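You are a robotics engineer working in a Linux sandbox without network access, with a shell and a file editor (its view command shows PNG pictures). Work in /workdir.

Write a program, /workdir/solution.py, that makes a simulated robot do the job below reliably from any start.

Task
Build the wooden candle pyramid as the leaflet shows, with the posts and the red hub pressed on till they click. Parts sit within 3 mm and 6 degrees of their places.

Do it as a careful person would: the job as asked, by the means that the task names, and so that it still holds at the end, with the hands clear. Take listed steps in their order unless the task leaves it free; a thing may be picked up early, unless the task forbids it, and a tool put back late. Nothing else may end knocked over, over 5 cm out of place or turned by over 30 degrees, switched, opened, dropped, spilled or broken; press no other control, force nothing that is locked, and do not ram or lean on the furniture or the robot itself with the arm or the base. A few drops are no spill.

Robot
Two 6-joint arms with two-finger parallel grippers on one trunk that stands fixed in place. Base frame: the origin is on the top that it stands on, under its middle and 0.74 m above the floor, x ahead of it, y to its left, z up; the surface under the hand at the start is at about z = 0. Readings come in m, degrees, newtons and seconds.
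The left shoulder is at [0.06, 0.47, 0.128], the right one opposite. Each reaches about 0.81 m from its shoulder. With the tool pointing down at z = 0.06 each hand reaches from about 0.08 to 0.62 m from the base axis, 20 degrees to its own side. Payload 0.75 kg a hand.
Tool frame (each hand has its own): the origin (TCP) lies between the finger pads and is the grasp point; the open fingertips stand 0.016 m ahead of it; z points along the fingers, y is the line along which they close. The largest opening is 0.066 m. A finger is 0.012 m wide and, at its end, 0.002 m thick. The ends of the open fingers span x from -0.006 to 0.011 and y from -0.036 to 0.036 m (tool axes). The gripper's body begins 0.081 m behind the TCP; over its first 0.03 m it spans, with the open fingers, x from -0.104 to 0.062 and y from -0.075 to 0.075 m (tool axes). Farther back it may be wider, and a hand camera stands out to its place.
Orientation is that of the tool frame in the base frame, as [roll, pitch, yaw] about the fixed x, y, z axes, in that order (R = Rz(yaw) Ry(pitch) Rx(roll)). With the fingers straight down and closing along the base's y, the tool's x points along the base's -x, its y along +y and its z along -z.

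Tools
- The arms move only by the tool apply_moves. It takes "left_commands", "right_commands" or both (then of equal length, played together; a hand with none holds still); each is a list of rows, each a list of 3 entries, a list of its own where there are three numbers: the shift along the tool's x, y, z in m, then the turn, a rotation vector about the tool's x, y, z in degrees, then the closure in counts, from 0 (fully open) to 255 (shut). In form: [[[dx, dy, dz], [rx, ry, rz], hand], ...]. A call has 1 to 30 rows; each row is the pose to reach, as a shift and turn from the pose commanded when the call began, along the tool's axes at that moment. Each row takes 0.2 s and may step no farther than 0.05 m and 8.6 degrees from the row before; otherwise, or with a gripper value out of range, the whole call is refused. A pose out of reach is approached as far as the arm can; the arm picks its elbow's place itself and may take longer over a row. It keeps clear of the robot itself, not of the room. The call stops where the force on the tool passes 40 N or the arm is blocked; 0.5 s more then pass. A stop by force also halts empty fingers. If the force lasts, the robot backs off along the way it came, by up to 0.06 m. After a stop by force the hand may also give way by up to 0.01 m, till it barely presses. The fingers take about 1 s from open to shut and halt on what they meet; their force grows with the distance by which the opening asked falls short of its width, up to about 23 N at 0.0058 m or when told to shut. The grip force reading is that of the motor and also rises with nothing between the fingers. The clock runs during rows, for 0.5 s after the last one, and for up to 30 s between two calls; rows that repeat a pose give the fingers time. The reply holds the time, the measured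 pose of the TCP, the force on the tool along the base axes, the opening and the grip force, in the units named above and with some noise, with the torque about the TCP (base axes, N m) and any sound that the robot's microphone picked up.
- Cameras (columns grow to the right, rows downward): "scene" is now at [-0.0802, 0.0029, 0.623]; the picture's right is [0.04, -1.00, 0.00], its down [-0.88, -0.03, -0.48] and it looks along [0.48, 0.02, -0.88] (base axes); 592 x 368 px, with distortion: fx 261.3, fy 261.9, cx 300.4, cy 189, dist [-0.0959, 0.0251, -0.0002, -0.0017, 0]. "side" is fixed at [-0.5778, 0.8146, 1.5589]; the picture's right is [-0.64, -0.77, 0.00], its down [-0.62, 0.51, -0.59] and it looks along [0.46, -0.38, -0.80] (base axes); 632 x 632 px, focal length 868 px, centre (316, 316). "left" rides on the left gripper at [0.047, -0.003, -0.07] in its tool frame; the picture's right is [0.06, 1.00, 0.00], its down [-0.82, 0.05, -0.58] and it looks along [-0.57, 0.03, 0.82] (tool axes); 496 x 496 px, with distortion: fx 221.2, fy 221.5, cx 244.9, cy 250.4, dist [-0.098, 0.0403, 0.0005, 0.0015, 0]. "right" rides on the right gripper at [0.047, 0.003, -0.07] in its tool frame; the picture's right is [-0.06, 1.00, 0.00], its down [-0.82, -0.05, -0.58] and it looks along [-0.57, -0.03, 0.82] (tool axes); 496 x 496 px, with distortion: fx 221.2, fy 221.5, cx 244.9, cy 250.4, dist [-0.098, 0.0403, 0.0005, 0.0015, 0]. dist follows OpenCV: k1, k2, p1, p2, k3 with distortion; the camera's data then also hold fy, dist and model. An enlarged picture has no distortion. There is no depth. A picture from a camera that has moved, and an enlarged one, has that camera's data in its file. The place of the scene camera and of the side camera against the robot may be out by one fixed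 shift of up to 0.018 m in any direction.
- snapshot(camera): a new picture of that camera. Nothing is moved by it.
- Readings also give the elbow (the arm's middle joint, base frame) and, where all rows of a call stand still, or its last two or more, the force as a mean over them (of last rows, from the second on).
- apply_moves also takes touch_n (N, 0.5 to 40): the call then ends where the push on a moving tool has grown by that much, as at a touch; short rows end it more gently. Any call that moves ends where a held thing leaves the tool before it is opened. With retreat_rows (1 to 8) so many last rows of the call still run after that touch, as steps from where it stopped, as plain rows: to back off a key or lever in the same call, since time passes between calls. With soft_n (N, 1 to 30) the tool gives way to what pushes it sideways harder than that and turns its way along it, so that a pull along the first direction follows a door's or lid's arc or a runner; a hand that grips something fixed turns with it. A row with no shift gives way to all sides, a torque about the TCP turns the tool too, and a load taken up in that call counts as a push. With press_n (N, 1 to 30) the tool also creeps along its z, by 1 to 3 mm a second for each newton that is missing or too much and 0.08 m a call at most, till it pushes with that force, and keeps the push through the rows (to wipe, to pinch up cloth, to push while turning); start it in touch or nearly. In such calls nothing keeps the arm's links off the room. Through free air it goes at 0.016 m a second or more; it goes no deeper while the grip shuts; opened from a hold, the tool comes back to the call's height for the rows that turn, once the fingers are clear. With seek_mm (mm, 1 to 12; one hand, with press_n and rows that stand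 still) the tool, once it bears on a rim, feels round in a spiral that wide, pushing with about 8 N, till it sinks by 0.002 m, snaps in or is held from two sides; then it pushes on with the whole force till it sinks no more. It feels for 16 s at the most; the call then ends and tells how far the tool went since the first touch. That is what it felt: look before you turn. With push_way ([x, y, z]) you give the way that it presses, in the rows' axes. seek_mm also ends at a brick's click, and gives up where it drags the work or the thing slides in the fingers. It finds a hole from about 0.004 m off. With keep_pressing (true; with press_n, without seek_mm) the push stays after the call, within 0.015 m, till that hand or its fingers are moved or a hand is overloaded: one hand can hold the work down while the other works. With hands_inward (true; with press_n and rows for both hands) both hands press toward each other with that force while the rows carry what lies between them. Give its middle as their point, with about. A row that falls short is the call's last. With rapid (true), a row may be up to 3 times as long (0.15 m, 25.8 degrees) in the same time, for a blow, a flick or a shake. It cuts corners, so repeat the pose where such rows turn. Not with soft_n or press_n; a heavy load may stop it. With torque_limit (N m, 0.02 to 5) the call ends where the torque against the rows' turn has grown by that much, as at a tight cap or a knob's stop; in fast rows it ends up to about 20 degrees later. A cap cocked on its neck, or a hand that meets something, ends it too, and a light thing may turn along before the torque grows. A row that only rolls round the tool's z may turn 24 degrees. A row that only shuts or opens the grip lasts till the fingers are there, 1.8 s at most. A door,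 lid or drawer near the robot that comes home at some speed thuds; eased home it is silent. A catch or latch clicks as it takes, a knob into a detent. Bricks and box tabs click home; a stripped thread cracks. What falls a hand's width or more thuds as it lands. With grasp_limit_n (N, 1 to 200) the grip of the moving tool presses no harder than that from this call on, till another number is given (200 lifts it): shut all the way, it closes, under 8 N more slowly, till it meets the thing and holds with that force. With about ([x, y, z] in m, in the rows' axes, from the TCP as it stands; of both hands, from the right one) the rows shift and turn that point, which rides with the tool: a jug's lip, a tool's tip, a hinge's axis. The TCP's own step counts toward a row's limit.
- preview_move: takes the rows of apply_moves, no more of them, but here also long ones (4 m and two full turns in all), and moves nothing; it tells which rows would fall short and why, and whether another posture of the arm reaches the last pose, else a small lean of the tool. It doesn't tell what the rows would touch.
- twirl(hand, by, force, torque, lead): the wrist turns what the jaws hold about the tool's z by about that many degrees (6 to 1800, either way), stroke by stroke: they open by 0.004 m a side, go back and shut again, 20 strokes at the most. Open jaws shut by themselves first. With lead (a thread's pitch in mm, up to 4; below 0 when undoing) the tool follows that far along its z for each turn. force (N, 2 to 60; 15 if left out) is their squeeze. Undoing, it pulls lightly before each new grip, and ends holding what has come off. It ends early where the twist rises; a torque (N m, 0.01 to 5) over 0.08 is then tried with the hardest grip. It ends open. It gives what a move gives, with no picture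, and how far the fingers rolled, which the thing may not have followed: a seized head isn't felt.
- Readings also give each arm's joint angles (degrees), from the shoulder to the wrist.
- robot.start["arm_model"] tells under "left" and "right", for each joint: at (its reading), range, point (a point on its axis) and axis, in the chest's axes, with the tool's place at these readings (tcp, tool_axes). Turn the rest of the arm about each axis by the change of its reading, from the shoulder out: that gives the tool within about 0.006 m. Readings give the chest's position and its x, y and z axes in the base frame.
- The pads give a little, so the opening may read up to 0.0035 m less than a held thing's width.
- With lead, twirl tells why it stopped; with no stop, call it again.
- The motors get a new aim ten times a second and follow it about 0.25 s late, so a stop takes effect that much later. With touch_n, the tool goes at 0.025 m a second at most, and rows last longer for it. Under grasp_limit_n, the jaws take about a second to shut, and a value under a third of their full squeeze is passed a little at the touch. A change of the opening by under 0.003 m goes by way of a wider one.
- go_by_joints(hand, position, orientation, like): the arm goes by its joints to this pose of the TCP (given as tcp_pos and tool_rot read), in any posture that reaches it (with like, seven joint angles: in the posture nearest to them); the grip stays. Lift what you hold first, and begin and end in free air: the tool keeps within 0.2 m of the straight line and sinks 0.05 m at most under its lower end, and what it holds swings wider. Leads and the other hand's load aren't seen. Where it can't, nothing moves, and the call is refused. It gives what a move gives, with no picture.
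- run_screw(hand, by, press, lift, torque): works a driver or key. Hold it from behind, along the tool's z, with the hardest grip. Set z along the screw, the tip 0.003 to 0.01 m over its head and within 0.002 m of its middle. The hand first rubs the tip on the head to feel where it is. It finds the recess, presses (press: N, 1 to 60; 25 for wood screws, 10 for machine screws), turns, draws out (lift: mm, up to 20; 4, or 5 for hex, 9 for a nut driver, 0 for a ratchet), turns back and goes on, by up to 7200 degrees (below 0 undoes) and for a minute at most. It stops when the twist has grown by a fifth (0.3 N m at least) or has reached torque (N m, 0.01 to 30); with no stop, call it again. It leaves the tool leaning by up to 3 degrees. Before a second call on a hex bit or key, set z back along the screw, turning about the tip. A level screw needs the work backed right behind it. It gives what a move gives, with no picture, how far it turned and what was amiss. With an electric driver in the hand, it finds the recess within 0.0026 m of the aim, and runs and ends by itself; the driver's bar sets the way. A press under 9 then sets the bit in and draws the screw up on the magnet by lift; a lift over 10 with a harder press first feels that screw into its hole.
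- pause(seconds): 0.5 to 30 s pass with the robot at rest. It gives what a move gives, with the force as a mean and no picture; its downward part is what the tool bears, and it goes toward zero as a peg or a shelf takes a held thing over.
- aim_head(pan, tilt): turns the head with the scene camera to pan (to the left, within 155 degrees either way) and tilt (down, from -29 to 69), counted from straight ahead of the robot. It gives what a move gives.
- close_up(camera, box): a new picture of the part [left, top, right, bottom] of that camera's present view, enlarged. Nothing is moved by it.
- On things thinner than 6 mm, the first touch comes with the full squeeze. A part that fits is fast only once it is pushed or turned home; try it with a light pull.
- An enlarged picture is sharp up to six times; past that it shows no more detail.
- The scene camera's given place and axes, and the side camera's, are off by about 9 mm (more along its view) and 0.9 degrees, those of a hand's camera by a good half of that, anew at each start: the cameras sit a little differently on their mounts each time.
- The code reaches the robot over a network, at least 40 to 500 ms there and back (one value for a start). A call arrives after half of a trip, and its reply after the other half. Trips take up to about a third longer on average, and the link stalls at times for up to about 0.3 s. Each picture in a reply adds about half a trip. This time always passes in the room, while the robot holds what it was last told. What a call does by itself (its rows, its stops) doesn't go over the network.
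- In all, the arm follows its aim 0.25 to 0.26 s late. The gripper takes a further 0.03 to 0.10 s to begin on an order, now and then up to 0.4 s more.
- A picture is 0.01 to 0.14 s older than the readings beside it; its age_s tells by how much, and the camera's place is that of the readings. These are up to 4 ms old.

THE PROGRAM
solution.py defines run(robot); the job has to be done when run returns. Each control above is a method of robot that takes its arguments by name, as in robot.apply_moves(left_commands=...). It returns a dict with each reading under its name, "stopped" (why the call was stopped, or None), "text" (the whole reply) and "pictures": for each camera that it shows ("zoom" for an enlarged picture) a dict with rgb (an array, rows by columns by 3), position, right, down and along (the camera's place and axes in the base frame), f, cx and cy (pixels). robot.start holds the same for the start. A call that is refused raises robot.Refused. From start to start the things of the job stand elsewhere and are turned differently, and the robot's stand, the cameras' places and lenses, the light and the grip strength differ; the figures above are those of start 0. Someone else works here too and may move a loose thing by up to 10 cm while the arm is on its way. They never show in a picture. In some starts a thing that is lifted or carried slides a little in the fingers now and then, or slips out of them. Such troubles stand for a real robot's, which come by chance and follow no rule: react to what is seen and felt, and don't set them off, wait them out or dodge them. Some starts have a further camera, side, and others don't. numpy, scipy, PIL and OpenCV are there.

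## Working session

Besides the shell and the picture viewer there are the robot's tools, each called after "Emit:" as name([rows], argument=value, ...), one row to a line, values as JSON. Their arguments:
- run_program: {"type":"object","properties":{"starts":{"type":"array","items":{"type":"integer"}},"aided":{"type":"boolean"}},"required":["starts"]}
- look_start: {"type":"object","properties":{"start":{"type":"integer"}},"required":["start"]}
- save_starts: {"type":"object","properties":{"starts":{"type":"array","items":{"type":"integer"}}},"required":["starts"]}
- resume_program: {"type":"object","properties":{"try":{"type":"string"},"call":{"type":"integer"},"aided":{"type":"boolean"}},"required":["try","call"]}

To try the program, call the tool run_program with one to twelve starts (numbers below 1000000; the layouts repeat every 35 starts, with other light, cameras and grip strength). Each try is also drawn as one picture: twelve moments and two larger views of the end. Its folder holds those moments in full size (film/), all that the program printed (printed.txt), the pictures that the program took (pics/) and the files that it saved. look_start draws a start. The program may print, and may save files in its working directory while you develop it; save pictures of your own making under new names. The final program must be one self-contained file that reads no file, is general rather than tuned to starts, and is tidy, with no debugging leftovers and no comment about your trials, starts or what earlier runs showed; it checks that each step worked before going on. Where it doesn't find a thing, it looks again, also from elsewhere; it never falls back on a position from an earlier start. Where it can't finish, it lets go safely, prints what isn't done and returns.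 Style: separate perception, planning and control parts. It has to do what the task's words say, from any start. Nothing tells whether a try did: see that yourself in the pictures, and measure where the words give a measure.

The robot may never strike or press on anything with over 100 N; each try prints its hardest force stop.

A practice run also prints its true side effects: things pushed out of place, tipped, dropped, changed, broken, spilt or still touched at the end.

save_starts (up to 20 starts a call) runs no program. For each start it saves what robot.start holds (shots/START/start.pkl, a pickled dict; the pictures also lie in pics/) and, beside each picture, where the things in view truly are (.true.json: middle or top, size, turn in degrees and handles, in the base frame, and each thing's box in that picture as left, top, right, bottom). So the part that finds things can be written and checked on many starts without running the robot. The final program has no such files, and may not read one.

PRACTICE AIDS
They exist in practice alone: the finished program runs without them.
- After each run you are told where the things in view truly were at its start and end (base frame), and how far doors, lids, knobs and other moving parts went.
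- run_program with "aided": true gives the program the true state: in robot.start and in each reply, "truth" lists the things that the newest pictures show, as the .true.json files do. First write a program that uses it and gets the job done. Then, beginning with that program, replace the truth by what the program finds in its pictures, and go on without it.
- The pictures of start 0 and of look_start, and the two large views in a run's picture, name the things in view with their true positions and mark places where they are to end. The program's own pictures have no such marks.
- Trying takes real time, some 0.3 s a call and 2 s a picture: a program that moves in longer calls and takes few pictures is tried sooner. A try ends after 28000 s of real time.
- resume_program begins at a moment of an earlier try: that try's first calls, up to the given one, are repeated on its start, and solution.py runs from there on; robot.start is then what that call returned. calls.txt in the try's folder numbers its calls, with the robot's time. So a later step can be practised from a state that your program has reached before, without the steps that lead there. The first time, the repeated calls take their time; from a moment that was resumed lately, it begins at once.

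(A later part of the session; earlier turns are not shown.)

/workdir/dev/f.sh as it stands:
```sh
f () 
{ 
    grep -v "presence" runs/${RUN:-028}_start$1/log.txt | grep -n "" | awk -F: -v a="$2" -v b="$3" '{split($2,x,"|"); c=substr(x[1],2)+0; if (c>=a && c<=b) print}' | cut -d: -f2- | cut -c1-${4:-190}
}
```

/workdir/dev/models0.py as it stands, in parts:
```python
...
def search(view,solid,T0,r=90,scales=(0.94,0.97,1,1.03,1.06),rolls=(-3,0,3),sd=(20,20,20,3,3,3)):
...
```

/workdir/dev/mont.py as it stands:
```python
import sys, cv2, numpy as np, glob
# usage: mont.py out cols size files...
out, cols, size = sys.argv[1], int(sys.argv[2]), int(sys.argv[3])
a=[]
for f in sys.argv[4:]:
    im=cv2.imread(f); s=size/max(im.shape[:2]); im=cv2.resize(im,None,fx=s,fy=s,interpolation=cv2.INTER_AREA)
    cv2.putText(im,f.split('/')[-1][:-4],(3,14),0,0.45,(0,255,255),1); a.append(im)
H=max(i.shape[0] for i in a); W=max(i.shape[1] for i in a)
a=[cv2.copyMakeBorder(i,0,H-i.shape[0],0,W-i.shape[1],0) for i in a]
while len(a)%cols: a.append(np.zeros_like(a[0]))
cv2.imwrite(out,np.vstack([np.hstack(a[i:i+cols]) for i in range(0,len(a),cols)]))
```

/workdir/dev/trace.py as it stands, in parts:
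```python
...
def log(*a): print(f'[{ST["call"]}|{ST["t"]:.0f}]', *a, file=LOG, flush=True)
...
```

```bash
cd /workdir && . dev/f.sh; export RUN=043; f 7018 270 312 170; echo; f 7033 236 262 170
```

```text
[270|505]     approach off by [0.27 1.41 2.12] joints [ 0.15 -0.37  0.32 -0.02 -0.38  0.12] drag [-0.19  1.    1.   -0.94 -1.    0.07] 
[271|507]     approach off by [0.71 1.37 2.02] joints [ 0.15 -0.27  0.14 -0.02 -0.32  0.15] drag [-1.    1.    1.   -0.74 -1.   -1.  ] 
[272|509]     approach off by [ 0.08 -0.53  1.48] joints [-0.09  0.   -0.3   0.1   0.35 -0.15] drag [-1.    1.    1.   -0.56 -1.   -1.  ] 
[272|509]   lined up in 9 [ 0.04 -0.48  1.48  0.07  0.06 -0.  ] aside [0.35 0.3 ]
[273|510]   stroke -12.0 [ 1.64  0.04  8.06  0.07 -0.15  0.  ] F [ 0.6  4.2 11. ] gap 13.1 q [68. 38. 63. -2. 65. -5.]
[274|512]   glide off by [-1.11 -0.94 -1.3 ] [ 0.31 -0.99 20.77 -0.03  0.14 -0.  ] F [ 0.6  0.5 -5.2] gap 13.0 q [68. 38. 62. -2. 68. -5.]
[275|512]   fit 102 right candle ok sup 0.81 n 87 sur 0.4 [ 0.26 -0.67  0.1  -1.1  -0.46 -0.01]
[275|512]   fit 103 right base ok sup 0.88 n 194 sur 0.5 [ 0.12  0.29  0.01  0.04 -0.01  0.03]
[276|514]     approach off by [ 0.19 -1.07 -0.83] joints [-0.19  0.14 -0.1   0.24  0.04 -0.09] drag [-0.8  1.   1.   1.  -1.  -1. ] 
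[277|514]   fit 104 right candle ok sup 0.70/0.71/0.66/0.70/0.41/0.74/0.27/0.21/0.71/0.68/0.69 n 88 sur 3.0 [-0.6   2.27  3.77  8.12  2.17 -0.02]
[277|514]   fit 105 right base ok sup 0.91 n 210 sur 0.7 [-0.09 -0.16 -0.16 -0.    0.03 -0.01]
[278|514]   head says [ 0.01  0.01 -0.01  0.    0.01] 0.93/240 0.00/0
[279|519]     approach off by [ 1.22 -1.79 -1.77] joints [-0.16  0.31 -0.18 -0.06 -0.2  -0.15] drag [ 0.34  1.    1.   -0.08 -1.    0.36] 
[280|521]     approach off by [ 1.43 -1.79  0.22] joints [-0.15  0.26 -0.5  -0.08  0.16 -0.05] drag [ 1.    1.    1.    0.39 -1.    0.72] 
[281|522]     approach off by [-1.09 -1.37  1.23] joints [-0.15 -0.28  0.25  0.04  0.06 -0.19] drag [ 1.    1.    1.    0.88 -1.    0.73] 
[282|524]     approach off by [ 0.16 -1.03 -2.18] joints [-0.1   0.09  0.27 -0.   -0.43  0.01] drag [ 1.    1.    1.    0.61 -1.    0.73] 
[283|526]     approach off by [0.25 3.95 3.02] joints [ 0.39 -0.2  -0.21  0.03  0.27  0.35] drag [ 1.    1.    1.    0.35 -1.    0.74] 
[284|528]     approach off by [1.47 1.33 0.12] joints [ 0.19  0.43 -0.8  -0.15  0.5   0.16] drag [-1.    1.    1.    0.25 -1.   -1.  ] 
[285|529]     approach off by [ 1.75  0.9  -0.58] joints [ 0.14  0.52 -0.83 -0.16  0.44  0.19] drag [-1.  1.  1.  1. -1. -1.] 
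[286|531]     approach off by [ 0.46  0.91 -2.97] joints [ 0.1   0.34 -0.04 -0.02 -0.17 -0.  ] drag [-1.  1.  1.  1. -1. -1.] keep
[287|533]     approach off by [ 0.98  1.24 -0.18] joints [ 0.15  0.25 -0.42 -0.06  0.2   0.26] drag [-1.  1.  1.  1. -1. -1.] 
[288|535]     approach off by [-0.49 -0.2  -0.59] joints [ 0.01 -0.07  0.24 -0.09 -0.15 -0.04] drag [-1.  1.  1.  1. -1. -1.] 
[288|535]   lined up in 12 [-0.5  -0.28 -0.59 -0.1   0.02 -0.  ] aside [0.05 0.6 ]
[289|536]   stroke -9.9 [-0.33  0.25  7.18 -0.08 -0.38  0.  ] F [0.2 1.2 3.8] gap 13.0 q [68. 37. 66. -1. 62. -5.]
[290|538]   stroke -9.2 [-0.21  0.13 -1.99 -0.01 -0.18  0.  ] F [-0.5  2.   5. ] gap 13.0 q [68. 38. 67. -1. 61. -5.]
[291|538]   fit 106 right candle ok sup 0.58/0.58/0.36/0.59/0.27/0.57/0.19/0.08/0.38/0.70/0.70 n 38 sur 1.8 [-1.09  4.19 -2.93 -0.01 -0.03 -0.02]
[291|538]   SLID candle [-0.46  1.71 -7.8   0.    0.    0.  ]
[291|538]   fit 107 right base ok sup 0.86 n 161 sur 0.3 [-0.12  0.06 -0.01  0.03  0.04 -0.03]
[291|538] !!!!! SETBACK the candle did not go home
[293|543]   glide off by [-0.2  -0.98 -0.59] [ 3.72 -0.8  19.46 -0.04  0.11 -0.  ] F [ 0.3  1.1 -4.4] gap 13.0 q [68. 37. 64. -1. 66. -5.]
[294|545]   glide off by [ 1.17  0.14 -1.  ] [ 4.9  -0.62 43.46 -0.01  0.1  -0.  ] F [ 0.7  1.4 -3.7] gap 13.0 q [68. 36. 60. -1. 70. -5.]
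[294|545] ----- FIT candle right [275.   53.2  17.8] yaw 27 tilt 0.2
[294|545] travel right to [278.  50. 103.] [ 63.  42.  50.  12.  83. -70.] room 20.2 15.1
[296|549]   fit 108 right candle ok sup 0.94 n 87 sur 1.0 [ 0.96 -3.54  1.51 -1.79 -0.49  0.01]
[296|549]   fit 109 right base ok sup 0.84 n 193 sur 1.1 [-0.88 -0.24 -0.08 -0.    0.08  0.11]
[297|552]     approach off by [-1.56 -0.06  0.01] joints [ 0.06 -0.5   0.89 -0.18 -0.48 -0.05] drag [-1.  1.  1.  1. -1. -1.] 
[298|552]   fit 110 right candle ok sup 0.69/0.69/0.64/0.72/0.48/0.75/0.30/0.29/0.71/0.66/0.67 n 87 sur 3.0 [-0.42  1.8   3.95  8.41  2.15 -0.12]
[298|552]   fit 111 right base ok sup 0.87 n 208 sur 0.8 [-0.25 -0.1  -0.09  0.01 -0.02  0.17]
[299|552]   head says [-0.65 -1.54  2.74  2.79 -1.03] 0.90/239 0.84/44
[300|557]     approach off by [-1.1   1.02  1.21] joints [ 0.18 -0.27  0.24 -0.24  0.08  0.11] drag [ 1.    1.    1.   -0.41 -1.   -1.  ] 
[301|559]     approach off by [-2.68  0.21  1.12] joints [ 0.08 -0.62  0.89 -0.18 -0.1  -0.13] drag [-0.56  1.    1.    1.   -1.   -1.  ] 
[302|560]     approach off by [-0.64 -0.85  1.01] joints [-0.04 -0.2   0.16 -0.13  0.06 -0.01] drag [-0.56  1.    1.    1.   -1.   -1.  ] keep
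[303|562]     approach off by [-0.89 -0.52  2.62] joints [-0.07 -0.46  0.35  0.04 -0.02 -0.16] drag [-0.19  1.    1.    1.   -1.   -1.  ] 
[303|562]   lined up in 6 [-0.77 -0.5   2.62  0.03 -0.16  0.  ] aside [-0.93  0.5 ]
[304|564]   stroke -13.1 [ 0.76 -0.07 10.48  0.11 -0.5   0.  ] F [ 2.3  1.8 13.5] gap 13.1 q [ 65.  44.  53.   9.  77. -71.]
[305|566]   glide off by [0.2  0.22 2.1 ] [ 0.84  0.21 26.58  0.19 -0.33  0.  ] F [-0.1  0.1 -4.6] gap 13.1 q [ 65.  44.  50.   9.  80. -71.]
[306|566]   fit 112 right candle ok sup 0.86 n 93 sur 0.7 [-0.34  0.01 -0.12 -0.45  0.5   0.01]
[306|566]   fit 113 right base ok sup 0.89 n 189 sur 0.6 [-0.26  0.04 -0.06  0.03 -0.01  0.15]
[307|568]     approach off by [-2.07 -1.   -3.77] joints [-0.11 -0.12  0.92  0.02 -0.43  0.1 ] drag [-0.5  1.   1.   1.  -1.  -1. ] 
[308|568]   fit 114 right candle ok sup 0.62/0.64/0.63/0.63/0.44/0.64/0.27/0.17/0.59/0.71/0.70 n 72 sur 2.0 [-0.13  0.64 -2.65 -3.95 -0.97 -0.34]
[308|568]   fit 115 right base ok sup 0.89 n 211 sur 0.5 [-0.05  0.04  0.01  0.02 -0.03  0.12]
[309|568]   head says [ 0.03  0.03 -0.04 -0.03  0.02] 0.94/240 0.67/45
[310|573]     approach off by [ 1.33 -1.41 -3.39] joints [-0.1   0.44 -0.17 -0.12 -0.29 -0.1 ] drag [-0.5  1.   1.   1.  -1.  -1. ] keep
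[311|575]     approach off by [-0.31 -0.26  0.3 ] joints [-0.01 -0.18  0.27 -0.05 -0.18  0.16] drag [ 0.32  1.    1.    1.   -1.   -1.  ] 
[311|575]   lined up in 4 [-0.27 -0.3   0.3  -0.04 -0.06  0.  ] aside [-0.4   0.91]
[312|577]   stroke -10.8 [ 0.29  0.42  9.61  0.05 -0.09  0.  ] F [ 1.8  2.3 13.5] gap 13.1 q [ 65.  43.  54.   9.  76. -71.]

[236|402]   fit 93 right candle ok sup 0.66/0.67/0.51/0.70/0.37/0.48/0.34/0.12/0.59/0.69/0.65 n 66 sur 1.1 [ 3.09  0.92  1.25  1.53 -5.24  0.  ]
[236|402]   fit 94 right base ok sup 0.87 n 203 sur 0.7 [ 0.03  0.25  0.07  0.05 -0.01  0.03]
[237|402]   head says [ 0.02 -0.   -0.01  0.02  0.01] 0.93/232 0.00/0
[238|405]     approach off by [ 0.61  0.02 -0.24] joints [-0.09  0.13 -0.14  0.27  0.02 -0.31] drag [ 0.09  1.    1.    0.62 -1.   -1.  ] keep
[238|405]   lined up in 3 [ 0.62  0.16 -0.24  0.19 -0.   -0.  ] aside [0.05 0.02]
[239|407]   stroke -10.3 [ 0.85  0.15  8.57  0.19 -0.1   0.  ] F [-2.4 -0.7 12.1] gap 12.6 q [65. 19. 96. -1. 55. -4.]
[240|408]   glide off by [-0.73  0.25 -0.6 ] [-0.02  0.41 21.96  0.2   0.09 -0.  ] F [ 0.4  0.  -4. ] gap 12.6 q [65. 18. 95. -1. 58. -4.]
[241|408]   fit 95 right candle ok sup 0.81 n 79 sur 0.3 [-0.29 -0.22 -0.2  -0.35  0.57  0.  ]
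[241|408]   fit 96 right base ok sup 0.88 n 196 sur 0.3 [-0.1  -0.02 -0.08  0.02  0.01  0.06]
[242|411]     approach off by [-0.95  1.06  0.63] joints [-0.01 -0.29  0.34  0.38 -0.18 -0.26] drag [-0.48  1.    1.    1.   -1.   -1.  ] 
[243|411]   fit 97 right candle ok sup 0.70/0.69/0.55/0.68/0.40/0.68/0.37/0.30/0.64/0.70/0.68 n 79 sur 0.3 [ 0.16  0.   -0.09 -0.04 -0.05  0.  ]
[243|411]   fit 98 right base ok sup 0.88 n 206 sur 0.4 [-0.06  0.1  -0.01  0.03  0.01  0.01]
[244|411]   head says [-0.03  0.01  0.02  0.   -0.01] 0.94/234 0.58/10
[245|414]     approach off by [-0.5  -0.14  0.01] joints [-0.   -0.14  0.23 -0.03 -0.19 -0.19] drag [-1.    1.    1.   -0.77 -1.   -0.8 ] 
[245|414]   lined up in 3 [-0.42 -0.18  0.02 -0.07 -0.1   0.  ] aside [-0.55 -0.  ]
[246|416]   stroke -10.5 [-0.36 -0.49  5.93  0.01 -0.1   0.  ] F [0.5 1.6 3. ] gap 12.6 q [64. 18. 97. -0. 54. -5.]
[247|417]   stroke -7.9 [-0.25 -0.7  -1.67 -0.01 -0.    0.  ] F [-0.3  0.5  7.2] gap 12.6 q [64. 19. 98. -0. 53. -5.]
[248|417]   fit 99 right candle ok sup 0.65/0.62/0.56/0.61/0.31/0.52/0.23/0.41/0.39/0.77/0.78 n 30 sur 1.8 [ 3.7   0.76 -3.27 -0.61  0.63 -0.06]
[248|417]   SLID candle [ 1.4   0.44 -7.86  0.    0.    0.  ]
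[248|417]   fit 100 right base ok sup 0.88 n 200 sur 0.5 [-0.08 -0.07 -0.1   0.01  0.02  0.  ]
[248|417] !!!!! SETBACK the candle did not go home
[250|422]   glide off by [ 0.11 -0.78  0.18] [ 3.88 -1.73 20.34 -0.52  0.82 -0.  ] F [ 0.5  1.1 -4.6] gap 12.6 q [64. 17. 95. -0. 57. -5.]
[250|422] ----- FIT candle right [ 277.6 -221.3   18.1] yaw 36 tilt 0.1
[250|422] travel right to [ 274. -225.  103.] [ 48.  -8. 124.   2.  52.  -8.] room 8.0 25.0
[252|427]   fit 101 right candle ok sup 0.93 n 120 sur 1.3 [-3.09 -0.49  1.98  0.14  0.95  0.04]
[252|427]   fit 102 right base ok sup 0.92 n 238 sur 0.9 [ 0.4  -0.62 -0.17 -0.04 -0.04 -0.04]
[253|430]     approach off by [ 0.68 -1.55  0.41] joints [-0.15  0.01 -0.09 -0.27 -0.05  0.24] drag [ 0.22  1.    1.   -0.52 -1.    0.29] 
[254|430]   fit 103 right candle ok sup 0.83 n 119 sur 0.3 [-0.15 -0.03  0.21  0.01 -0.1   0.01]
[254|430]   fit 104 right base ok sup 0.93 n 242 sur 0.5 [ 0.12 -0.19 -0.03  0.02 -0.   -0.01]
[255|430]   head says [ 0.01 -0.01 -0.01  0.    0.01] 0.91/231 0.64/37
[256|432]     approach off by [-0.83  1.29 -0.66] joints [ 0.21 -0.07  0.22  0.03 -0.14  0.35] drag [ 1.    1.    1.    0.7  -1.    0.33] 
[257|434]     approach off by [0.44 1.19 0.05] joints [ 0.17  0.13 -0.18  0.07  0.16  0.14] drag [-0.57  1.    1.    0.04 -1.   -0.91] 
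[258|435]     approach off by [-1.22  0.04  1.63] joints [ 0.02 -0.5   0.22 -0.04  0.08 -0.21] drag [-1.    1.    1.   -0.56 -1.   -1.  ] 
[259|437]     approach off by [ 0.86 -0.56 -0.47] joints [-0.01  0.26 -0.2  -0.2   0.04  0.31] drag [-1.    1.    1.   -0.56 -1.   -1.  ] keep
[259|437]   lined up in 6 [ 0.78 -0.65 -0.47 -0.1   0.1  -0.  ] aside [-0.55 -0.  ]
[260|438]   stroke -10.0 [ 0.42 -0.57  5.23 -0.13 -0.09  0.  ] F [0.3 1.8 3. ] gap 12.6 q [ 49.  -4. 128.  -1.  44.  -4.]
[261|440]   stroke -7.2 [ 0.79 -0.66 -2.26 -0.06  0.01 -0.  ] F [0.3 2.4 3.5] gap 12.6 q [ 49.  -3. 128.  -0.  43.  -4.]
[262|440]   fit 105 right candle ok sup 0.79 n 59 sur 0.2 [-0.02  0.01  0.01 -0.03 -0.02  0.01]
[262|440]   fit 106 right base ok sup 0.94 n 241 sur 0.5 [ 0.14 -0.02 -0.12  0.   -0.   -0.03]
```

```bash
cd /workdir && ls runs/043_start7018/fits | sed -n 100,104p; python dev/mont.py pics/v.png 3 420 runs/043_start7018/fits/{102,104,106}* runs/043_start7033/fits/{093,095,099}* ; cat src/g_eyes.py
```

```text
100.jpg
101.jpg
102.jpg
103.jpg
104.jpg


# ======================================================================================
# Perception: taking pictures and measuring known things in them
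# ======================================================================================

def camera_frame(picture):
    left, _, right = np.linalg.svd(np.c_[picture['right'], picture['down'], picture['along']])
    return pose(left @ right, 1000 * np.array(picture['position']))


class Camera(Body):
    def __init__(self, belief, name, picture):
        super().__init__(belief)
        self.name, self.palette = name, Palette(picture['rgb'], 3.5 if name in SIDES else 4.2)
        self.size = np.array(picture['rgb'].shape[1::-1])
        self.lens = np.array([[picture['f'], 0, picture['cx']], [0, picture.get('fy', picture['f']), picture['cy']], [0, 0, 1]])
        self.distortion = np.array(picture.get('dist', np.zeros(5)), float)

    def box_round(self, points, margin, zoom=6):
        """The part of the picture, in its proportions, that shows these points of the world."""
        seen = carry(inverse(self.world()), points)
        seen = np.c_[np.clip(seen[:, :2] / seen[:, 2:].clip(10), -1.3, 1.3), np.ones(len(seen))]
        pixels = cv2.projectPoints(seen, np.zeros(3), np.zeros(3), self.lens, self.distortion)[0][:, 0]
        low, high = np.clip(pixels.min(0) - margin, 0, self.size), np.clip(pixels.max(0) + margin, 0, self.size)
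        size = self.size * np.clip(((high - low) / self.size).max(), min(1 / zoom, 1), 1)
        corner = np.clip((low + high - size) / 2, 0, self.size - size)
        return [int(value) for value in (*corner, *(corner + size))]


class Eyes:
    """Measures things with the cameras and corrects the belief."""

    FINEST, CLEAR = 0.2, 0.72

    def __init__(self, rig, scene):
        self.rig, self.belief, self.scene = rig, rig.belief, scene

    def take(self, camera, box):
        picture = self.rig.call('close_up', camera=camera.name, box=box)['pictures']['zoom']
        if camera.name in self.rig.hands:
            self.rig.hands[camera.name].follow(camera_frame(picture) @ inverse(camera.link))
        else:
            camera.link = camera_frame(picture)
        return View(picture, camera.palette)

    def frame(self, camera, bodies, slack=0):
        """A close-up of these things, with room for the doubt about them."""
        points = np.vstack([carry(body.world(), body.kind.cloud) for body in bodies])
        zoom = 6
        for body in bodies:
            frame, spread, _ = self.belief.between(camera, body)
            scale = norm(carry(frame, body.kind.solid.bounds()[0])) / camera.lens[0, 0]
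            slack = max(slack, 2.5 * np.sqrt(np.diag(spread)[:3].max()) / scale)
            zoom = min(zoom, scale / self.FINEST)
        return self.take(camera, camera.box_round(points, 8 + slack, zoom))

    def others(self, camera, *without):
        """All else that may show or hide something, in the camera's frame."""
        hand, eye = self.rig.hands.get(camera.name), inverse(camera.world())
        shapes = self.scene.shapes(hand, *without) + (hand.shapes()[:1] if hand else [])
        return [(solid, eye @ frame) for solid, frame in shapes]

    def is_hidden(self, camera, view, body):
        frame = self.belief.between(camera, body)[0]
        return len(Outline(view, body.kind.solid, frame, self.others(camera, body)).points) < 30

    def fit(self, camera, view, body, change=np.eye(4)):
        """The best fit near where the thing is believed to be after this change."""
        prior, spread, _ = self.belief.between(camera, body)
        steps = adjoint(inverse(change))
        prior, spread = prior @ change, steps @ spread @ steps.T + Belief.MODEL_ERROR
        sight = (view, body.kind.solid, self.others(camera, body))
        best = Fit([sight], prior, spread)
        start = best_shift(sight, prior, spread)
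        if norm(start[:3, 3] - best.frame[:3, 3]) > 1.5:
            best = max(best, Fit([sight], prior, spread, start), key=Fit.merit)
        best.change = change
        return best

    def measure(self, camera, view, body, changes=(np.eye(4),), further=()):
        """Fits the thing after one of these changes or, if that is unclear, of the further ones. None if it is not there."""
        fit = max((self.fit(camera, view, body, change) for change in changes), key=Fit.merit)
        if fit.support < self.CLEAR and body.slack is not None:
            firm = self.belief.spread.copy()
            body.loosen(*body.slack)
            loose = max((self.fit(camera, view, body, change) for change in (*changes, *further)), key=Fit.merit)
            if loose.trusted() and loose.support > fit.support + 0.1:
                fit = loose
            else:
                self.belief.spread = firm
        if not fit.trusted():
            return None
        body.change(fit.change)
        self.belief.learn(camera, body, fit.frame, fit.information, fit.pull)
        return fit

    def look(self, camera, body):
        """Takes a picture of a thing and measures it; if it rides round on another, that one first."""
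        if not self.scene.rides(body):
            return self.measure(camera, self.frame(camera, [body]), body)
        self.scene.right_rotor()
        view = self.frame(camera, [body, body.parent])
        self.measure_turning(camera, view, body.parent)
        return self.measure(camera, view, body)

    def glance(self, camera, bodies):
        """Takes in what one picture shows clearly of these things."""
        view = self.frame(camera, bodies)
        for body in bodies:
            fit = self.fit(camera, view, body)
            if fit.trusted() and fit.support > self.CLEAR:
                self.belief.learn(camera, body, fit.frame, fit.information, fit.pull)

    def measure_turning(self, camera, view, body):
        """Measures a thing that may have turned about its axis by any angle."""
        prior, frame = self.belief.between(camera, body)[0], self.fit(camera, view, body).frame
        missed = [thing.kind for thing in self.scene.lost() if body.parent]
        seats = [seat for seat in self.scene.seats
                 if seat.parent is body and seat.kind in RIDERS and (seat.part or seat.kind in missed)]
        dial = Dial(view, body.kind, frame @ spin(-difference(prior, frame)[5]), self.others(camera, *self.scene.family(body)))
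        angle, lead = dial.read(seats)
        body.change(spin(angle))
        body.loosen((0.1, 0.1, 0.1, 0.2, 0.2, 3 if lead > 20 else 10))
        return self.measure(camera, view, body)

    def find_mount(self, hand):
        """Finds where the camera sits on the hand from the fingers, seen at two openings."""
        sights = []
        for gap in (26, 56):
            hand.set_gap(gap)
            view = self.take(hand.camera, [int(side) for side in hand.camera.size.take([0, 1, 0, 1]) * (0.22, 0.2, 0.78, 0.76)])
            sights.append((view, make_fingers(hand.gap, False), ()))
        prior = start = inverse(hand.camera.link)
        for reach, step, width in ((18, 2, 6), (2, 0.5, 3)):
            offsets = grid(*[np.arange(-reach, reach + step, step)] * 3)
            scores = sum(Outline(view, solid, start).scan(offsets, width) for view, solid, _ in sights)
            start = moved(start, offsets[scores.argmax()])
        fit = Fit(sights, prior, np.diag(np.square([7, 7, 7, 0.6, 0.6, 0.6])), start)
        if fit.support > 0.45:
            hand.camera.put(hand, prior @ inverse(fit.frame), (0.15, 0.15, 0.2, 0.1, 0.1, 0.1))
        return fit.support > 0.45

    def gauge(self, camera, base):
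        """Measures the base while the camera's place is much in doubt. Its round rim fits at any turn, so many are tried."""
        view = self.frame(camera, [base])
        start, sight = self.fit(camera, view, base).frame, (view, BASE.solid, self.others(camera, base))
        prior, spread, _ = self.belief.between(camera, base)
        fit = max((Fit([sight], prior, 4 ** 2 * spread, start @ spin(turn)) for turn in range(-10, 11, 2)), key=Fit.merit)
        if fit.trusted() and fit.support > self.CLEAR and fit.surprise < 7 / 4:
            self.belief.learn(camera, base, fit.frame, fit.information, fit.pull)
            return fit
        return self.measure(camera, view, base)


class Dial:
    """Finds how far a thing has turned about its axis, by drawing it at every angle and comparing the colours.

    Evidence is the area, in square mm, by which a drawing agrees better with the picture."""

    ANGLES = np.arange(0, 360, 3)

    def __init__(self, view, kind, frame, others):
        self.view, self.kind, self.frame, self.others = view, kind, frame, others

    def evidence(self, kind, local, angles, backdrop):
        """For each angle: what is gained by drawing a thing at this place, turned so, over the backdrop."""
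        view, points = self.view, carry(local, kind.cloud)
        middle = Z * (points[:, 2].min() + points[:, 2].max()) / 2
        radius, middle = np.linalg.norm(points - middle, axis=1).max(), carry(self.frame, middle)
        stride = max(1.0, view.focal / norm(middle) * min(radius / 50, 2))
        pixels = grid(*(np.arange(2, size - 2, stride) for size in view.size))
        pixels = pixels[np.linalg.norm(np.cross(view.rays(pixels), middle), axis=1) < radius]
        rays = view.rays(pixels)
        depth, stuff = cast_all(backdrop, rays)[:2]
        before, gains = view.like(stuff, pixels), []
        for angle in angles:
            far, material = cast_all([(kind.solid, self.frame @ spin(angle) @ local)], rays)[:2]
            gains.append((view.like(material, pixels) - before)[far < depth].sum())
        return np.array(gains) * (stride * norm(middle) / view.focal) ** 2

    def read(self, seats):
        """The likeliest angle, given that these seats are or may be filled, and its lead over the average."""
        scores = self.evidence(self.kind, np.eye(4), self.ANGLES[self.ANGLES < self.kind.period], self.others)
        scores = np.resize(scores, len(self.ANGLES))
        if seats:
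            local = spin(-yaw_of(seats[0].frame)) @ seats[0].frame
            rider = self.evidence(seats[0].kind, local, self.ANGLES, self.others + [(self.kind.solid, self.frame)])
            for seat in seats:
                scores += np.roll(rider.clip(-100 if seat.part else 0), -round(yaw_of(seat.frame) / 3))
        best = (scores - 0.3 * np.abs(wrap(self.ANGLES))).argmax()
        return wrap(self.ANGLES[best]), scores[best] - scores.mean()


def best_shift(sight, frame, spread):
    """The frame, shifted within its doubt to where the colours along the outline agree best."""
    view, solid, others = sight
    outline = Outline(view, solid, frame, others)
    sizes, axes = np.linalg.eigh(frame[:3, :3] @ spread[:3, :3] @ frame[:3, :3].T)
    middle, radius = solid.bounds()
    middle = carry(frame, middle)
    across = np.maximum(np.linalg.norm(np.cross(axes.T, unit(middle)), axis=1), radius / norm(middle))
    stride = max(1.5 * outline.scale, (np.sqrt(sizes.clip(0)) * across).max() / 6)
    counts = (3 * np.sqrt(sizes.clip(0)) * across / stride).astype(int)
    offsets = grid(*(np.arange(-count, count + 1) for count in counts)) * (stride / across) @ axes.T
    return moved(frame, offsets[outline.scan(offsets, max(2, stride / outline.scale)).argmax()])
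```

View /workdir/pics/v.png

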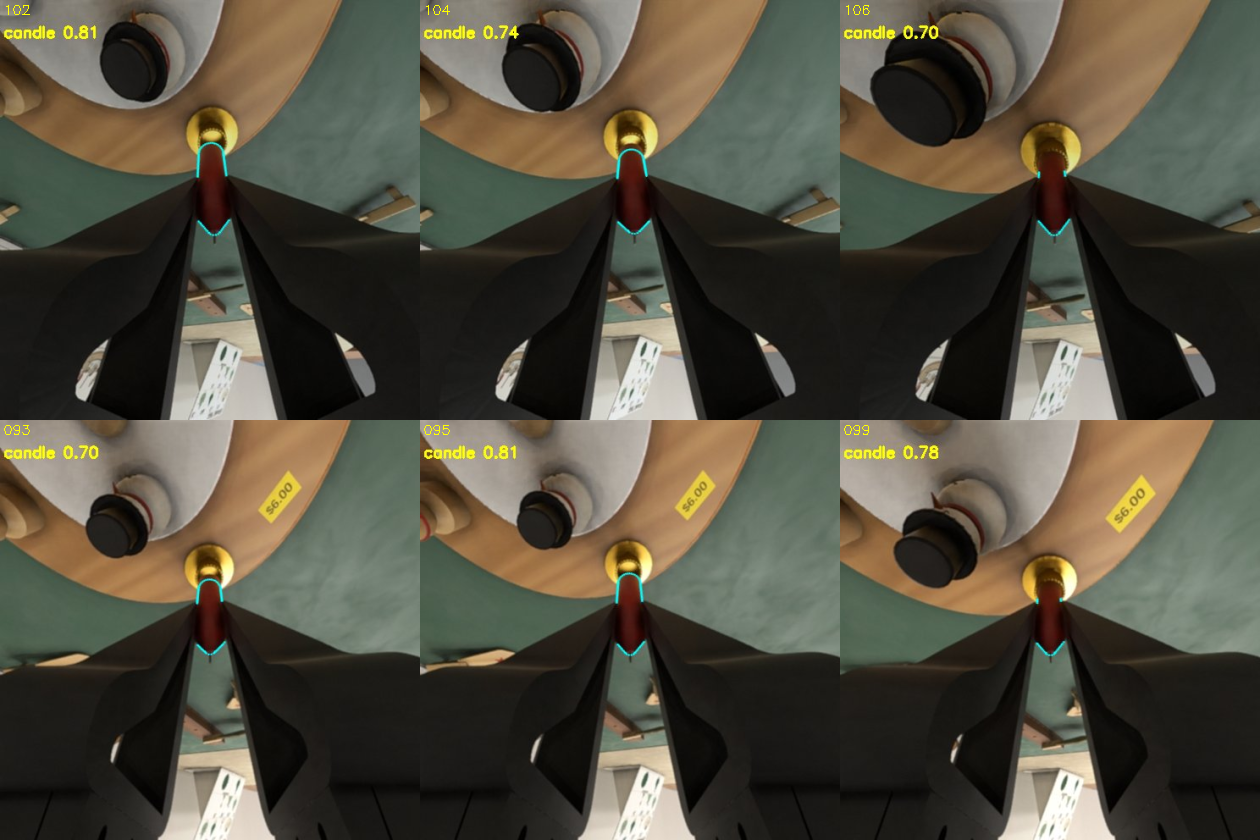

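```bash
cd /workdir && sed -n '/^class Outline/,$p' src/d_vision.py; sed -n 1,200p dev/trace.py | grep -n "fit " | head
```

```text
class Outline:
    """Points on the visible edges of a solid in one view, with the material on either side."""

    def __init__(self, view, solid, frame, others=(), count=260):
        self.view = view
        eye = inverse(frame)[:3, 3]
        scale = norm(carry(frame, solid.bounds()[0])) / view.focal
        points, tangents = solid.contours(eye, max(2.5 * scale, solid.bounds()[1] / 45))
        keep = view.holds(view.project(carry(frame, points)))
        points, tangents = points[keep], tangents[keep]
        keep = solid.cast(eye, unit(points - eye))[0] > np.linalg.norm(points - eye, axis=1) - 0.6
        points, tangents = points[keep], tangents[keep]
        seen = carry(frame, points)
        pixels = view.project(seen)
        along = unit(view.project(carry(frame, points + 0.1 * tangents)) - pixels)
        normals = np.c_[-along[:, 1], along[:, 0]]
        bodies = [(solid, frame), *others]
        back, front = (cast_all(bodies, view.rays(pixels + side * normals)) for side in (-0.8, 0.8))
        distance = np.linalg.norm(seen, axis=1)
        hidden = np.zeros(len(points), bool)
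        for side in (-3, 3) if len(others) else ():
            far, material = cast_all(others, view.rays(pixels + side * normals))[:2]
            hidden |= (far < distance - 1.5) | ((material == GRIPPER) & (far < distance + 12))
        with np.errstate(invalid='ignore'):
            step = np.abs(back[0] - front[0]) > 5
        crease = (back[2] * front[2]).sum(1) < 0.45
        shows = (back[1] != front[1]) | ((step | crease) & (back[1] != GRIPPER))
        keep = np.flatnonzero(shows & ~hidden & ((back[3] == 0) | (front[3] == 0)))
        keep = keep[np.linspace(0, len(keep) - 1, min(count, len(keep))).astype(int)]
        self.points, self.pixels, self.normals = points[keep], pixels[keep], normals[keep]
        self.sides = np.c_[back[1][keep], front[1][keep]]
        self.own = np.c_[back[3][keep] == 0, front[3][keep] == 0]
        self.plain = self.sides[:, 0] == self.sides[:, 1]
        self.frame, self.scale = frame, scale

    def search(self, reach, choices=4):
        """Finds the likeliest picture edges across each point."""
        view, steps = self.view, np.arange(-reach - 3, reach + 4)
        line = self.pixels[:, None] + self.normals[:, None] * steps[:, None]
        along = np.c_[self.normals[:, 1], -self.normals[:, 0]][:, None]
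        colour = sum(cv2.remap(view.colour, (line + along * aside).astype(np.float32), None, cv2.INTER_LINEAR,
                               borderMode=cv2.BORDER_REPLICATE) for aside in (-1.5, 0, 1.5)) / 3
        slope = np.linalg.norm((colour[:, 2:] - colour[:, :-2]) * (0.6, 1, 1), axis=2)
        before, peak, after = slope[:, 1:-3], slope[:, 2:-2], slope[:, 3:-1]
        offset = steps[3:-3] + np.clip(0.5 * (before - after) / np.minimum(before - 2 * peak + after, -1e-6), -0.5, 0.5)
        score = ((peak >= before) & (peak > after) & (peak > 1.2)) * peak / (peak + 4)
        length = 2 * reach + 1
        for side, starts in enumerate(((0, 1, 2), (4, 5, 6))):
            mine, theirs = (view.like(self.sides[:, k, None], line) for k in (side, 1 - side))
            near = np.max([mine[:, k:k + length] for k in starts], axis=0)
            alien = 1 - np.min([theirs[:, k:k + length] for k in starts], axis=0)
            score = score * np.where(self.own[:, side, None], 0.1 + 0.9 * near, 0.15 + 0.85 * np.maximum(near, 0.6 * alien))
        lighter = colour[:, 5:-1, 0] - colour[:, 1:-5, 0]
        gloomy = np.isin(self.sides, (HOLE, BLACK, GRIPPER)).astype(int)
        score = score * np.where(lighter * (gloomy[:, :1] - gloomy[:, 1:]) < 0, 0.2, 1)
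        score = score * np.where(self.plain, 0.5, 1)[:, None]
        best = np.argsort(-score / (1 + (offset / reach) ** 2), axis=1)[:, :choices]
        self.offsets, self.scores = np.take_along_axis(offset, best, 1), np.take_along_axis(score, best, 1)
        return self

    def misses(self, frame, blur):
        """Each point's distance from its best edge, that edge's score, and how a step moves the point."""
        seen = carry(frame, self.points)
        gaps = self.offsets - ((self.view.project(seen) - self.pixels) * self.normals).sum(1)[:, None]
        best = (self.scores / (1 + (gaps / blur) ** 2)).argmax(1)[:, None]
        gain = self.view.focal / seen[:, 2:]
        push = (gain * np.c_[self.normals, -(self.normals * seen[:, :2]).sum(1) / seen[:, 2]]) @ frame[:3, :3]
        return (np.take_along_axis(gaps, best, 1)[:, 0], np.take_along_axis(self.scores, best, 1)[:, 0],
                np.c_[push, np.radians(np.cross(self.points, push))])

    def scan(self, offsets, width):
        """How well the colours on both sides of the outline agree with each shift (camera frame)."""
        use = np.flatnonzero(~self.plain)
        use = use[::max(1, len(use) // 70)]
        if len(use) < 6:
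            return np.zeros(len(offsets))
        pixels = self.view.project(carry(self.frame, self.points[use]) + offsets[:, None])
        agree = 1
        for side, sign in enumerate((-1, 1)):
            probe = pixels + sign * width * self.normals[use]
            mine, theirs = (self.view.like(self.sides[use, k], probe) for k in (side, 1 - side))
            agree = agree * np.where(self.own[use, side], mine, np.maximum(mine, 0.6 * (1 - theirs)))
        return (agree * self.view.holds(pixels)).mean(1)


class Fit:
    """A solid's frame in the camera, refined on its edges from a start and a Gaussian prior."""

    ROUNDS = ((12, (8, 5, 3)), (6, (3, 2, 1.5)), (3, (1.2, 0.9, 0.9)))

    def __init__(self, sights, prior, spread, start=None, rounds=ROUNDS):
        self.frame = prior if start is None else start
        self.support, self.count, self.surprise = 0.0, 0, 0.0
        stiffness = np.linalg.inv(spread)
        for reach, blurs in rounds:
            outlines = [Outline(view, solid, self.frame, others) for view, solid, others in sights]
            self.outlines = outlines = [line.search(reach) for line in outlines if len(line.points) >= 8]
            if not outlines:
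                self.support = 0.0
                return
            for blur in blurs:
                gap, score, slopes = map(np.concatenate, zip(*(line.misses(self.frame, blur) for line in outlines)))
                weight = score / (1 + (gap / blur) ** 2) ** 2 * min(1, 30 / len(gap))
                self.information, pull = slopes.T @ (slopes * weight[:, None]), slopes.T @ (weight * gap)
                step = np.linalg.solve(self.information + stiffness, pull + stiffness @ difference(self.frame, prior))
                self.frame, self.pull = nudge(self.frame, step), pull - self.information @ step
        worth = np.where(np.concatenate([line.plain for line in outlines]), 0.3, 1)
        found = np.minimum(score / worth.clip(0.5) / 0.35, 1) / (1 + (gap / 1.3) ** 4)
        self.support, self.count = float(found @ worth / worth.sum()), float(worth.sum())
        step = difference(prior, self.frame)
        self.surprise = float(np.sqrt(step @ stiffness @ step))

    def merit(self):
        return self.support * self.count / (self.count + 10) - 0.002 * self.surprise ** 2

    def trusted(self):
        return self.support > 0.5 and self.count >= 14 and self.surprise < 7
36:    log(f'  fit {ST["fit"]} {camera.name} {body.kind.name} {"ok" if ok else "FAIL"} sup', '/'.join(f'{e[0].support:.2f}' for e in FITS), f'n {f.count:.0f} sur {f.surprise:.1f}', d)
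```

```bash
cd /workdir && cat > dev/slid.py <<'E'
import re,glob,sys,collections
for d in sorted(sum((glob.glob(f'runs/{r}_start*') for r in sys.argv[1:]),[])):
    L=[l for l in open(d+'/log.txt') if 'presence' not in l]
    for i,l in enumerate(L):
        if 'SLID' in l:
            m=re.search(r'fit (\d+) (\w+) (\w+) (\w+) sup ([\d./]+) n (\d+)',L[i-1])
            if not m: continue
            s=[float(x) for x in m[5].split('/')]
            # previous count of same kind
            prev=[re.search(r'fit \d+ '+m[2]+' '+m[3]+r' ok sup [\d./]+ n (\d+)',x) for x in L[:i-1]]
            prev=[int(p[1]) for p in prev if p][-1]
            if len(s)>4: print(d[-9:],m[1],m[3],'firm',s[0],'best',max(s),len(s),'n',m[6],'prev n',prev,l.split('SLID')[1].split('[')[1].strip()[:50], '|', 'SETBACK' if any('SETBACK' in x for x in L[i:i+4]) else '')
E
python dev/slid.py 041 042 043
```

```text
_start100 31 turntable firm 0.24 best 0.91 11 n 260 prev n 260 -6.31  6.21  1.43  8.43  8.54  0.05] | 
_start113 126 vane firm 0.48 best 0.9 11 n 165 prev n 155 -2.38  0.01  0.69  0.03 12.   -0.12] | 
_start113 164 vane firm 0.7 best 0.87 11 n 141 prev n 173 -2.46 -0.01  0.38 -0.08 12.   -0.13] | 
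_start113 202 vane firm 0.45 best 0.91 11 n 104 prev n 110 -2.14 -0.    0.38 -0.   12.    0.  ] | 
_start114 28 turntable firm 0.65 best 0.93 11 n 260 prev n 260 -0.05  -9.47   1.62 -12.     0.06  -0.03] | 
_start114 185 vane firm 0.26 best 0.92 33 n 225 prev n 238 6.94  0.56  4.14 30.   -0.   -0.  ] | 
_start114 215 vane firm 0.33 best 0.84 11 n 149 prev n 184 -2.42 -0.01  0.69 -0.01 12.    0.11] | 
_start181 23 turntable firm 0.39 best 0.91 11 n 259 prev n 259 -3.47  6.01 -3.98  0.    0.    0.  ] | 
_start181 80 post firm 0.67 best 0.92 11 n 203 prev n 186 -2.08  9.92  1.96 11.74  2.47 -0.02] | 
1_start90 216 vane firm 0.53 best 0.82 11 n 114 prev n 135 -2.27 -0.    0.3  -0.05 12.   -0.25] | 
1_start92 22 turntable firm 0.25 best 0.83 11 n 259 prev n 257 -4.93 -4.9  -3.96  0.    0.    0.  ] | 
1_start96 196 vane firm 0.18 best 0.78 11 n 181 prev n 185 -2.12  0.    0.6  -0.01 12.   -0.07] | SETBACK
1_start96 205 vane firm 0.42 best 0.83 11 n 156 prev n 154 -2.51 -0.01  0.76  0.02 12.    0.16] | 
start7000 205 vane firm 0.58 best 0.93 11 n 111 prev n 122 -2.34  0.02  0.73  0.07 12.   -0.17] | SETBACK
start7000 225 vane firm 0.18 best 0.91 11 n 138 prev n 148 -1.74  0.01  1.11  0.02 12.   -0.11] | SETBACK
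start7000 251 vane firm 0.4 best 0.95 11 n 143 prev n 171 -5.6   0.    0.96  0.02 25.    0.01] | 
start7001 235 vane firm 0.69 best 0.84 33 n 214 prev n 217 7.88 -0.7   1.19  0.    0.    0.  ] | 
start7001 241 vane firm 0.3 best 0.88 11 n 183 prev n 187 -7.71 -0.05  4.51  0.06 40.    0.55] | SETBACK
start7002 174 vane firm 0.1 best 0.91 33 n 194 prev n 216 1.86   3.99  -1.82  29.86 -11.73  -3.13] | 
start7004 69 post firm 0.41 best 0.91 11 n 220 prev n 228 3.78 6.5  2.72 0.   0.   0.  ] | 
start7004 90 candle firm 0.66 best 0.76 11 n 30 prev n 76 0.58  1.23 -7.88  0.    0.    0.  ] | SETBACK
start7007 221 vane firm 0.19 best 0.92 33 n 231 prev n 214 0.78   0.46  -1.06 -29.93  -3.16 -11.72] | 
start7011 88 candle firm 0.71 best 0.94 11 n 146 prev n 229 -0.76  2.62 -7.52  0.    0.    0.  ] | 
start7012 156 candle firm 0.69 best 0.8 11 n 60 prev n 119 1.91 7.67 1.22 0.   0.   0.  ] | 
start7012 216 vane firm 0.63 best 0.78 11 n 104 prev n 123 -2.13 -0.01  0.04 -0.04 12.   -0.09] | 
start7013 22 turntable firm 0.2 best 0.88 11 n 259 prev n 259 3.81  1.08 -6.95  0.    0.    0.  ] | 
start7014 160 vane firm 0.1 best 0.91 33 n 187 prev n 216 -7.88  3.24 -0.52 30.   -0.    0.  ] | 
start7015 158 vane firm 0.44 best 0.94 11 n 104 prev n 118 -2.46 -0.    0.54 -0.   12.    0.05] | 
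start7015 199 vane firm 0.42 best 0.89 11 n 98 prev n 121 -2.17  0.01  0.24  0.04 12.   -0.08] | 
start7018 106 candle firm 0.58 best 0.7 11 n 38 prev n 88 -0.46  1.71 -7.8   0.    0.    0.  ] | SETBACK
start7018 128 candle firm 0.56 best 0.68 11 n 43 prev n 92 -2.09  7.55  1.61  0.    0.    0.  ] | SETBACK
start7024 27 turntable firm 0.15 best 0.76 11 n 258 prev n 256 -6.   -3.46 -4.01  0.    0.    0.  ] | 
start7024 121 hub firm 0.15 best 0.9 11 n 226 prev n 226 1.2   0.63 -7.89  0.    0.    0.  ] | 
start7025 52 snowman firm 0.62 best 0.76 11 n 182 prev n 181 3.82  -5.94   2.73 -20.95 -13.64  -0.37] | 
start7025 227 vane firm 0.06 best 0.89 33 n 195 prev n 199 6.12 -0.    5.15 30.   -0.    0.  ] | 
start7029 35 snowman firm 0.56 best 0.66 11 n 200 prev n 208 -0.03  3.1   0.39 12.    0.11 -0.03] | 
start7029 117 candle firm 0.63 best 0.96 11 n 158 prev n 161 7.34  -0.04   1.35  -0.08 -12.     0.1 ] | 
start7029 166 vane firm 0.58 best 0.89 11 n 94 prev n 117 -2.25 -0.01  0.65 -0.03 12.    0.11] | 
start7029 187 vane firm 0.24 best 0.88 33 n 197 prev n 233 1.65   4.05  -1.93  29.83 -11.73  -3.13] | 
start7031 30 turntable firm 0.7 best 0.86 11 n 256 prev n 258 -6.78 -6.87  1.58 -8.55  8.42 -0.09] | 
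start7033 99 candle firm 0.65 best 0.78 11 n 30 prev n 79 1.4   0.44 -7.86  0.    0.    0.  ] | SETBACK
start7033 139 candle firm 0.57 best 0.72 11 n 30 prev n 73 1.26  0.21 -7.9   0.    0.    0.  ] | SETBACK
```

```bash
cd /workdir && cat > dev/lu.py <<'E'
import re,glob,sys,collections, numpy as np
rows=collections.defaultdict(list)
for d in sorted(sum((glob.glob(f'runs/{r}_start*') for r in sys.argv[1:]),[])):
    L=[l for l in open(d+'/log.txt') if 'presence' not in l and 'SLID' not in l]
    for i,l in enumerate(L):
        if 'head says' not in l: continue
        j=i-1
        while 'approach' not in L[j-1]: j-=1
        m=re.search(r'fit (\d+) (\w+) (\w+) (\w+) sup ([\d./]+) n (\d+) sur ([\d.]+) \[(.*)\]',L[j])
        if not m: continue
        s=[float(x) for x in m[5].split('/')]; dd=np.array(m[8].split(),float)
        k=i
        while k<len(L) and 'stroke' not in L[k] and 'SETBACK' not in L[k]: k+=1
        while k<len(L) and 'stroke' in L[k]: k+=1
        ok='glide' not in L[k] and 'SETBACK' not in L[k]
        rows[m[3]].append((d[-9:],int(m[1]),s[0],max(s),float(m[7]),np.hypot(*dd[:2]),np.hypot(*dd[3:5]),ok))
for k,R in rows.items():
    A=np.array([r[2:] for r in R],float)
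    print(k,len(R),'entered',A[:,5].mean().round(2),'sup pct',np.percentile(A[:,0],[5,25,50]).round(2))
    for name,sel in (('moved>1',A[:,3]>1),('moved .5-1',(A[:,3]>.5)&(A[:,3]<=1)),('moved<.5',A[:,3]<=.5)):
        if sel.any(): print('   ',name,sel.sum(),'entered',A[sel,5].mean().round(2),'sup',A[sel,0].mean().round(2), A[sel,1].mean().round(2))
for k in ('candle','snowman'):
    for r in rows[k]:
        if r[5]>1: print(k,r[0],r[1],r[2],r[3],r[4],round(r[5],1),round(r[6],1),r[7])
E
python dev/lu.py 041 042 043
```

```text
turntable 56 entered 0.64 sup pct [0.84 0.87 0.9 ]
    moved<.5 56 entered 0.64 sup 0.9 0.9
snowman 162 entered 0.67 sup pct [0.67 0.72 0.76]
    moved>1 2 entered 1.0 sup 0.6 0.68
    moved .5-1 5 entered 0.8 sup 0.67 0.72
    moved<.5 155 entered 0.66 sup 0.78 0.78
post 81 entered 0.89 sup pct [0.78 0.83 0.85]
    moved>1 1 entered 0.0 sup 0.66 0.88
    moved<.5 80 entered 0.9 sup 0.85 0.85
candle 142 entered 0.54 sup pct [0.66 0.76 0.82]
    moved>1 10 entered 0.4 sup 0.68 0.73
    moved .5-1 5 entered 0.2 sup 0.64 0.69
    moved<.5 127 entered 0.57 sup 0.83 0.83
crossbar 77 entered 0.47 sup pct [0.81 0.95 0.98]
    moved<.5 77 entered 0.47 sup 0.95 0.95
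hub 40 entered 0.9 sup pct [0.81 0.87 0.89]
    moved<.5 40 entered 0.9 sup 0.89 0.89
vane 273 entered 0.79 sup pct [0.77 0.82 0.85]
    moved .5-1 1 entered 1.0 sup 0.41 0.91
    moved<.5 272 entered 0.79 sup 0.85 0.85
candle start7004 116 0.72 0.74 1.8 1.2 2.7 False
candle start7018 104 0.7 0.74 3.0 2.3 8.4 True
candle start7018 110 0.69 0.75 3.0 1.8 8.7 False
candle start7020 115 0.67 0.73 2.9 3.8 9.1 True
candle start7029 119 0.69 0.76 2.4 3.7 11.7 True
candle start7033 93 0.66 0.7 1.1 3.2 5.5 False
candle start7033 113 0.68 0.73 2.0 1.4 3.4 False
candle start7033 117 0.68 0.72 1.1 3.1 5.2 False
candle start7033 133 0.71 0.76 1.1 3.2 5.3 False
candle start7033 137 0.64 0.68 1.2 2.8 4.8 True
snowman start7020 52 0.63 0.69 2.2 1.3 2.1 True
snowman start7029 35 0.56 0.66 1.4 1.1 3.7 True
```

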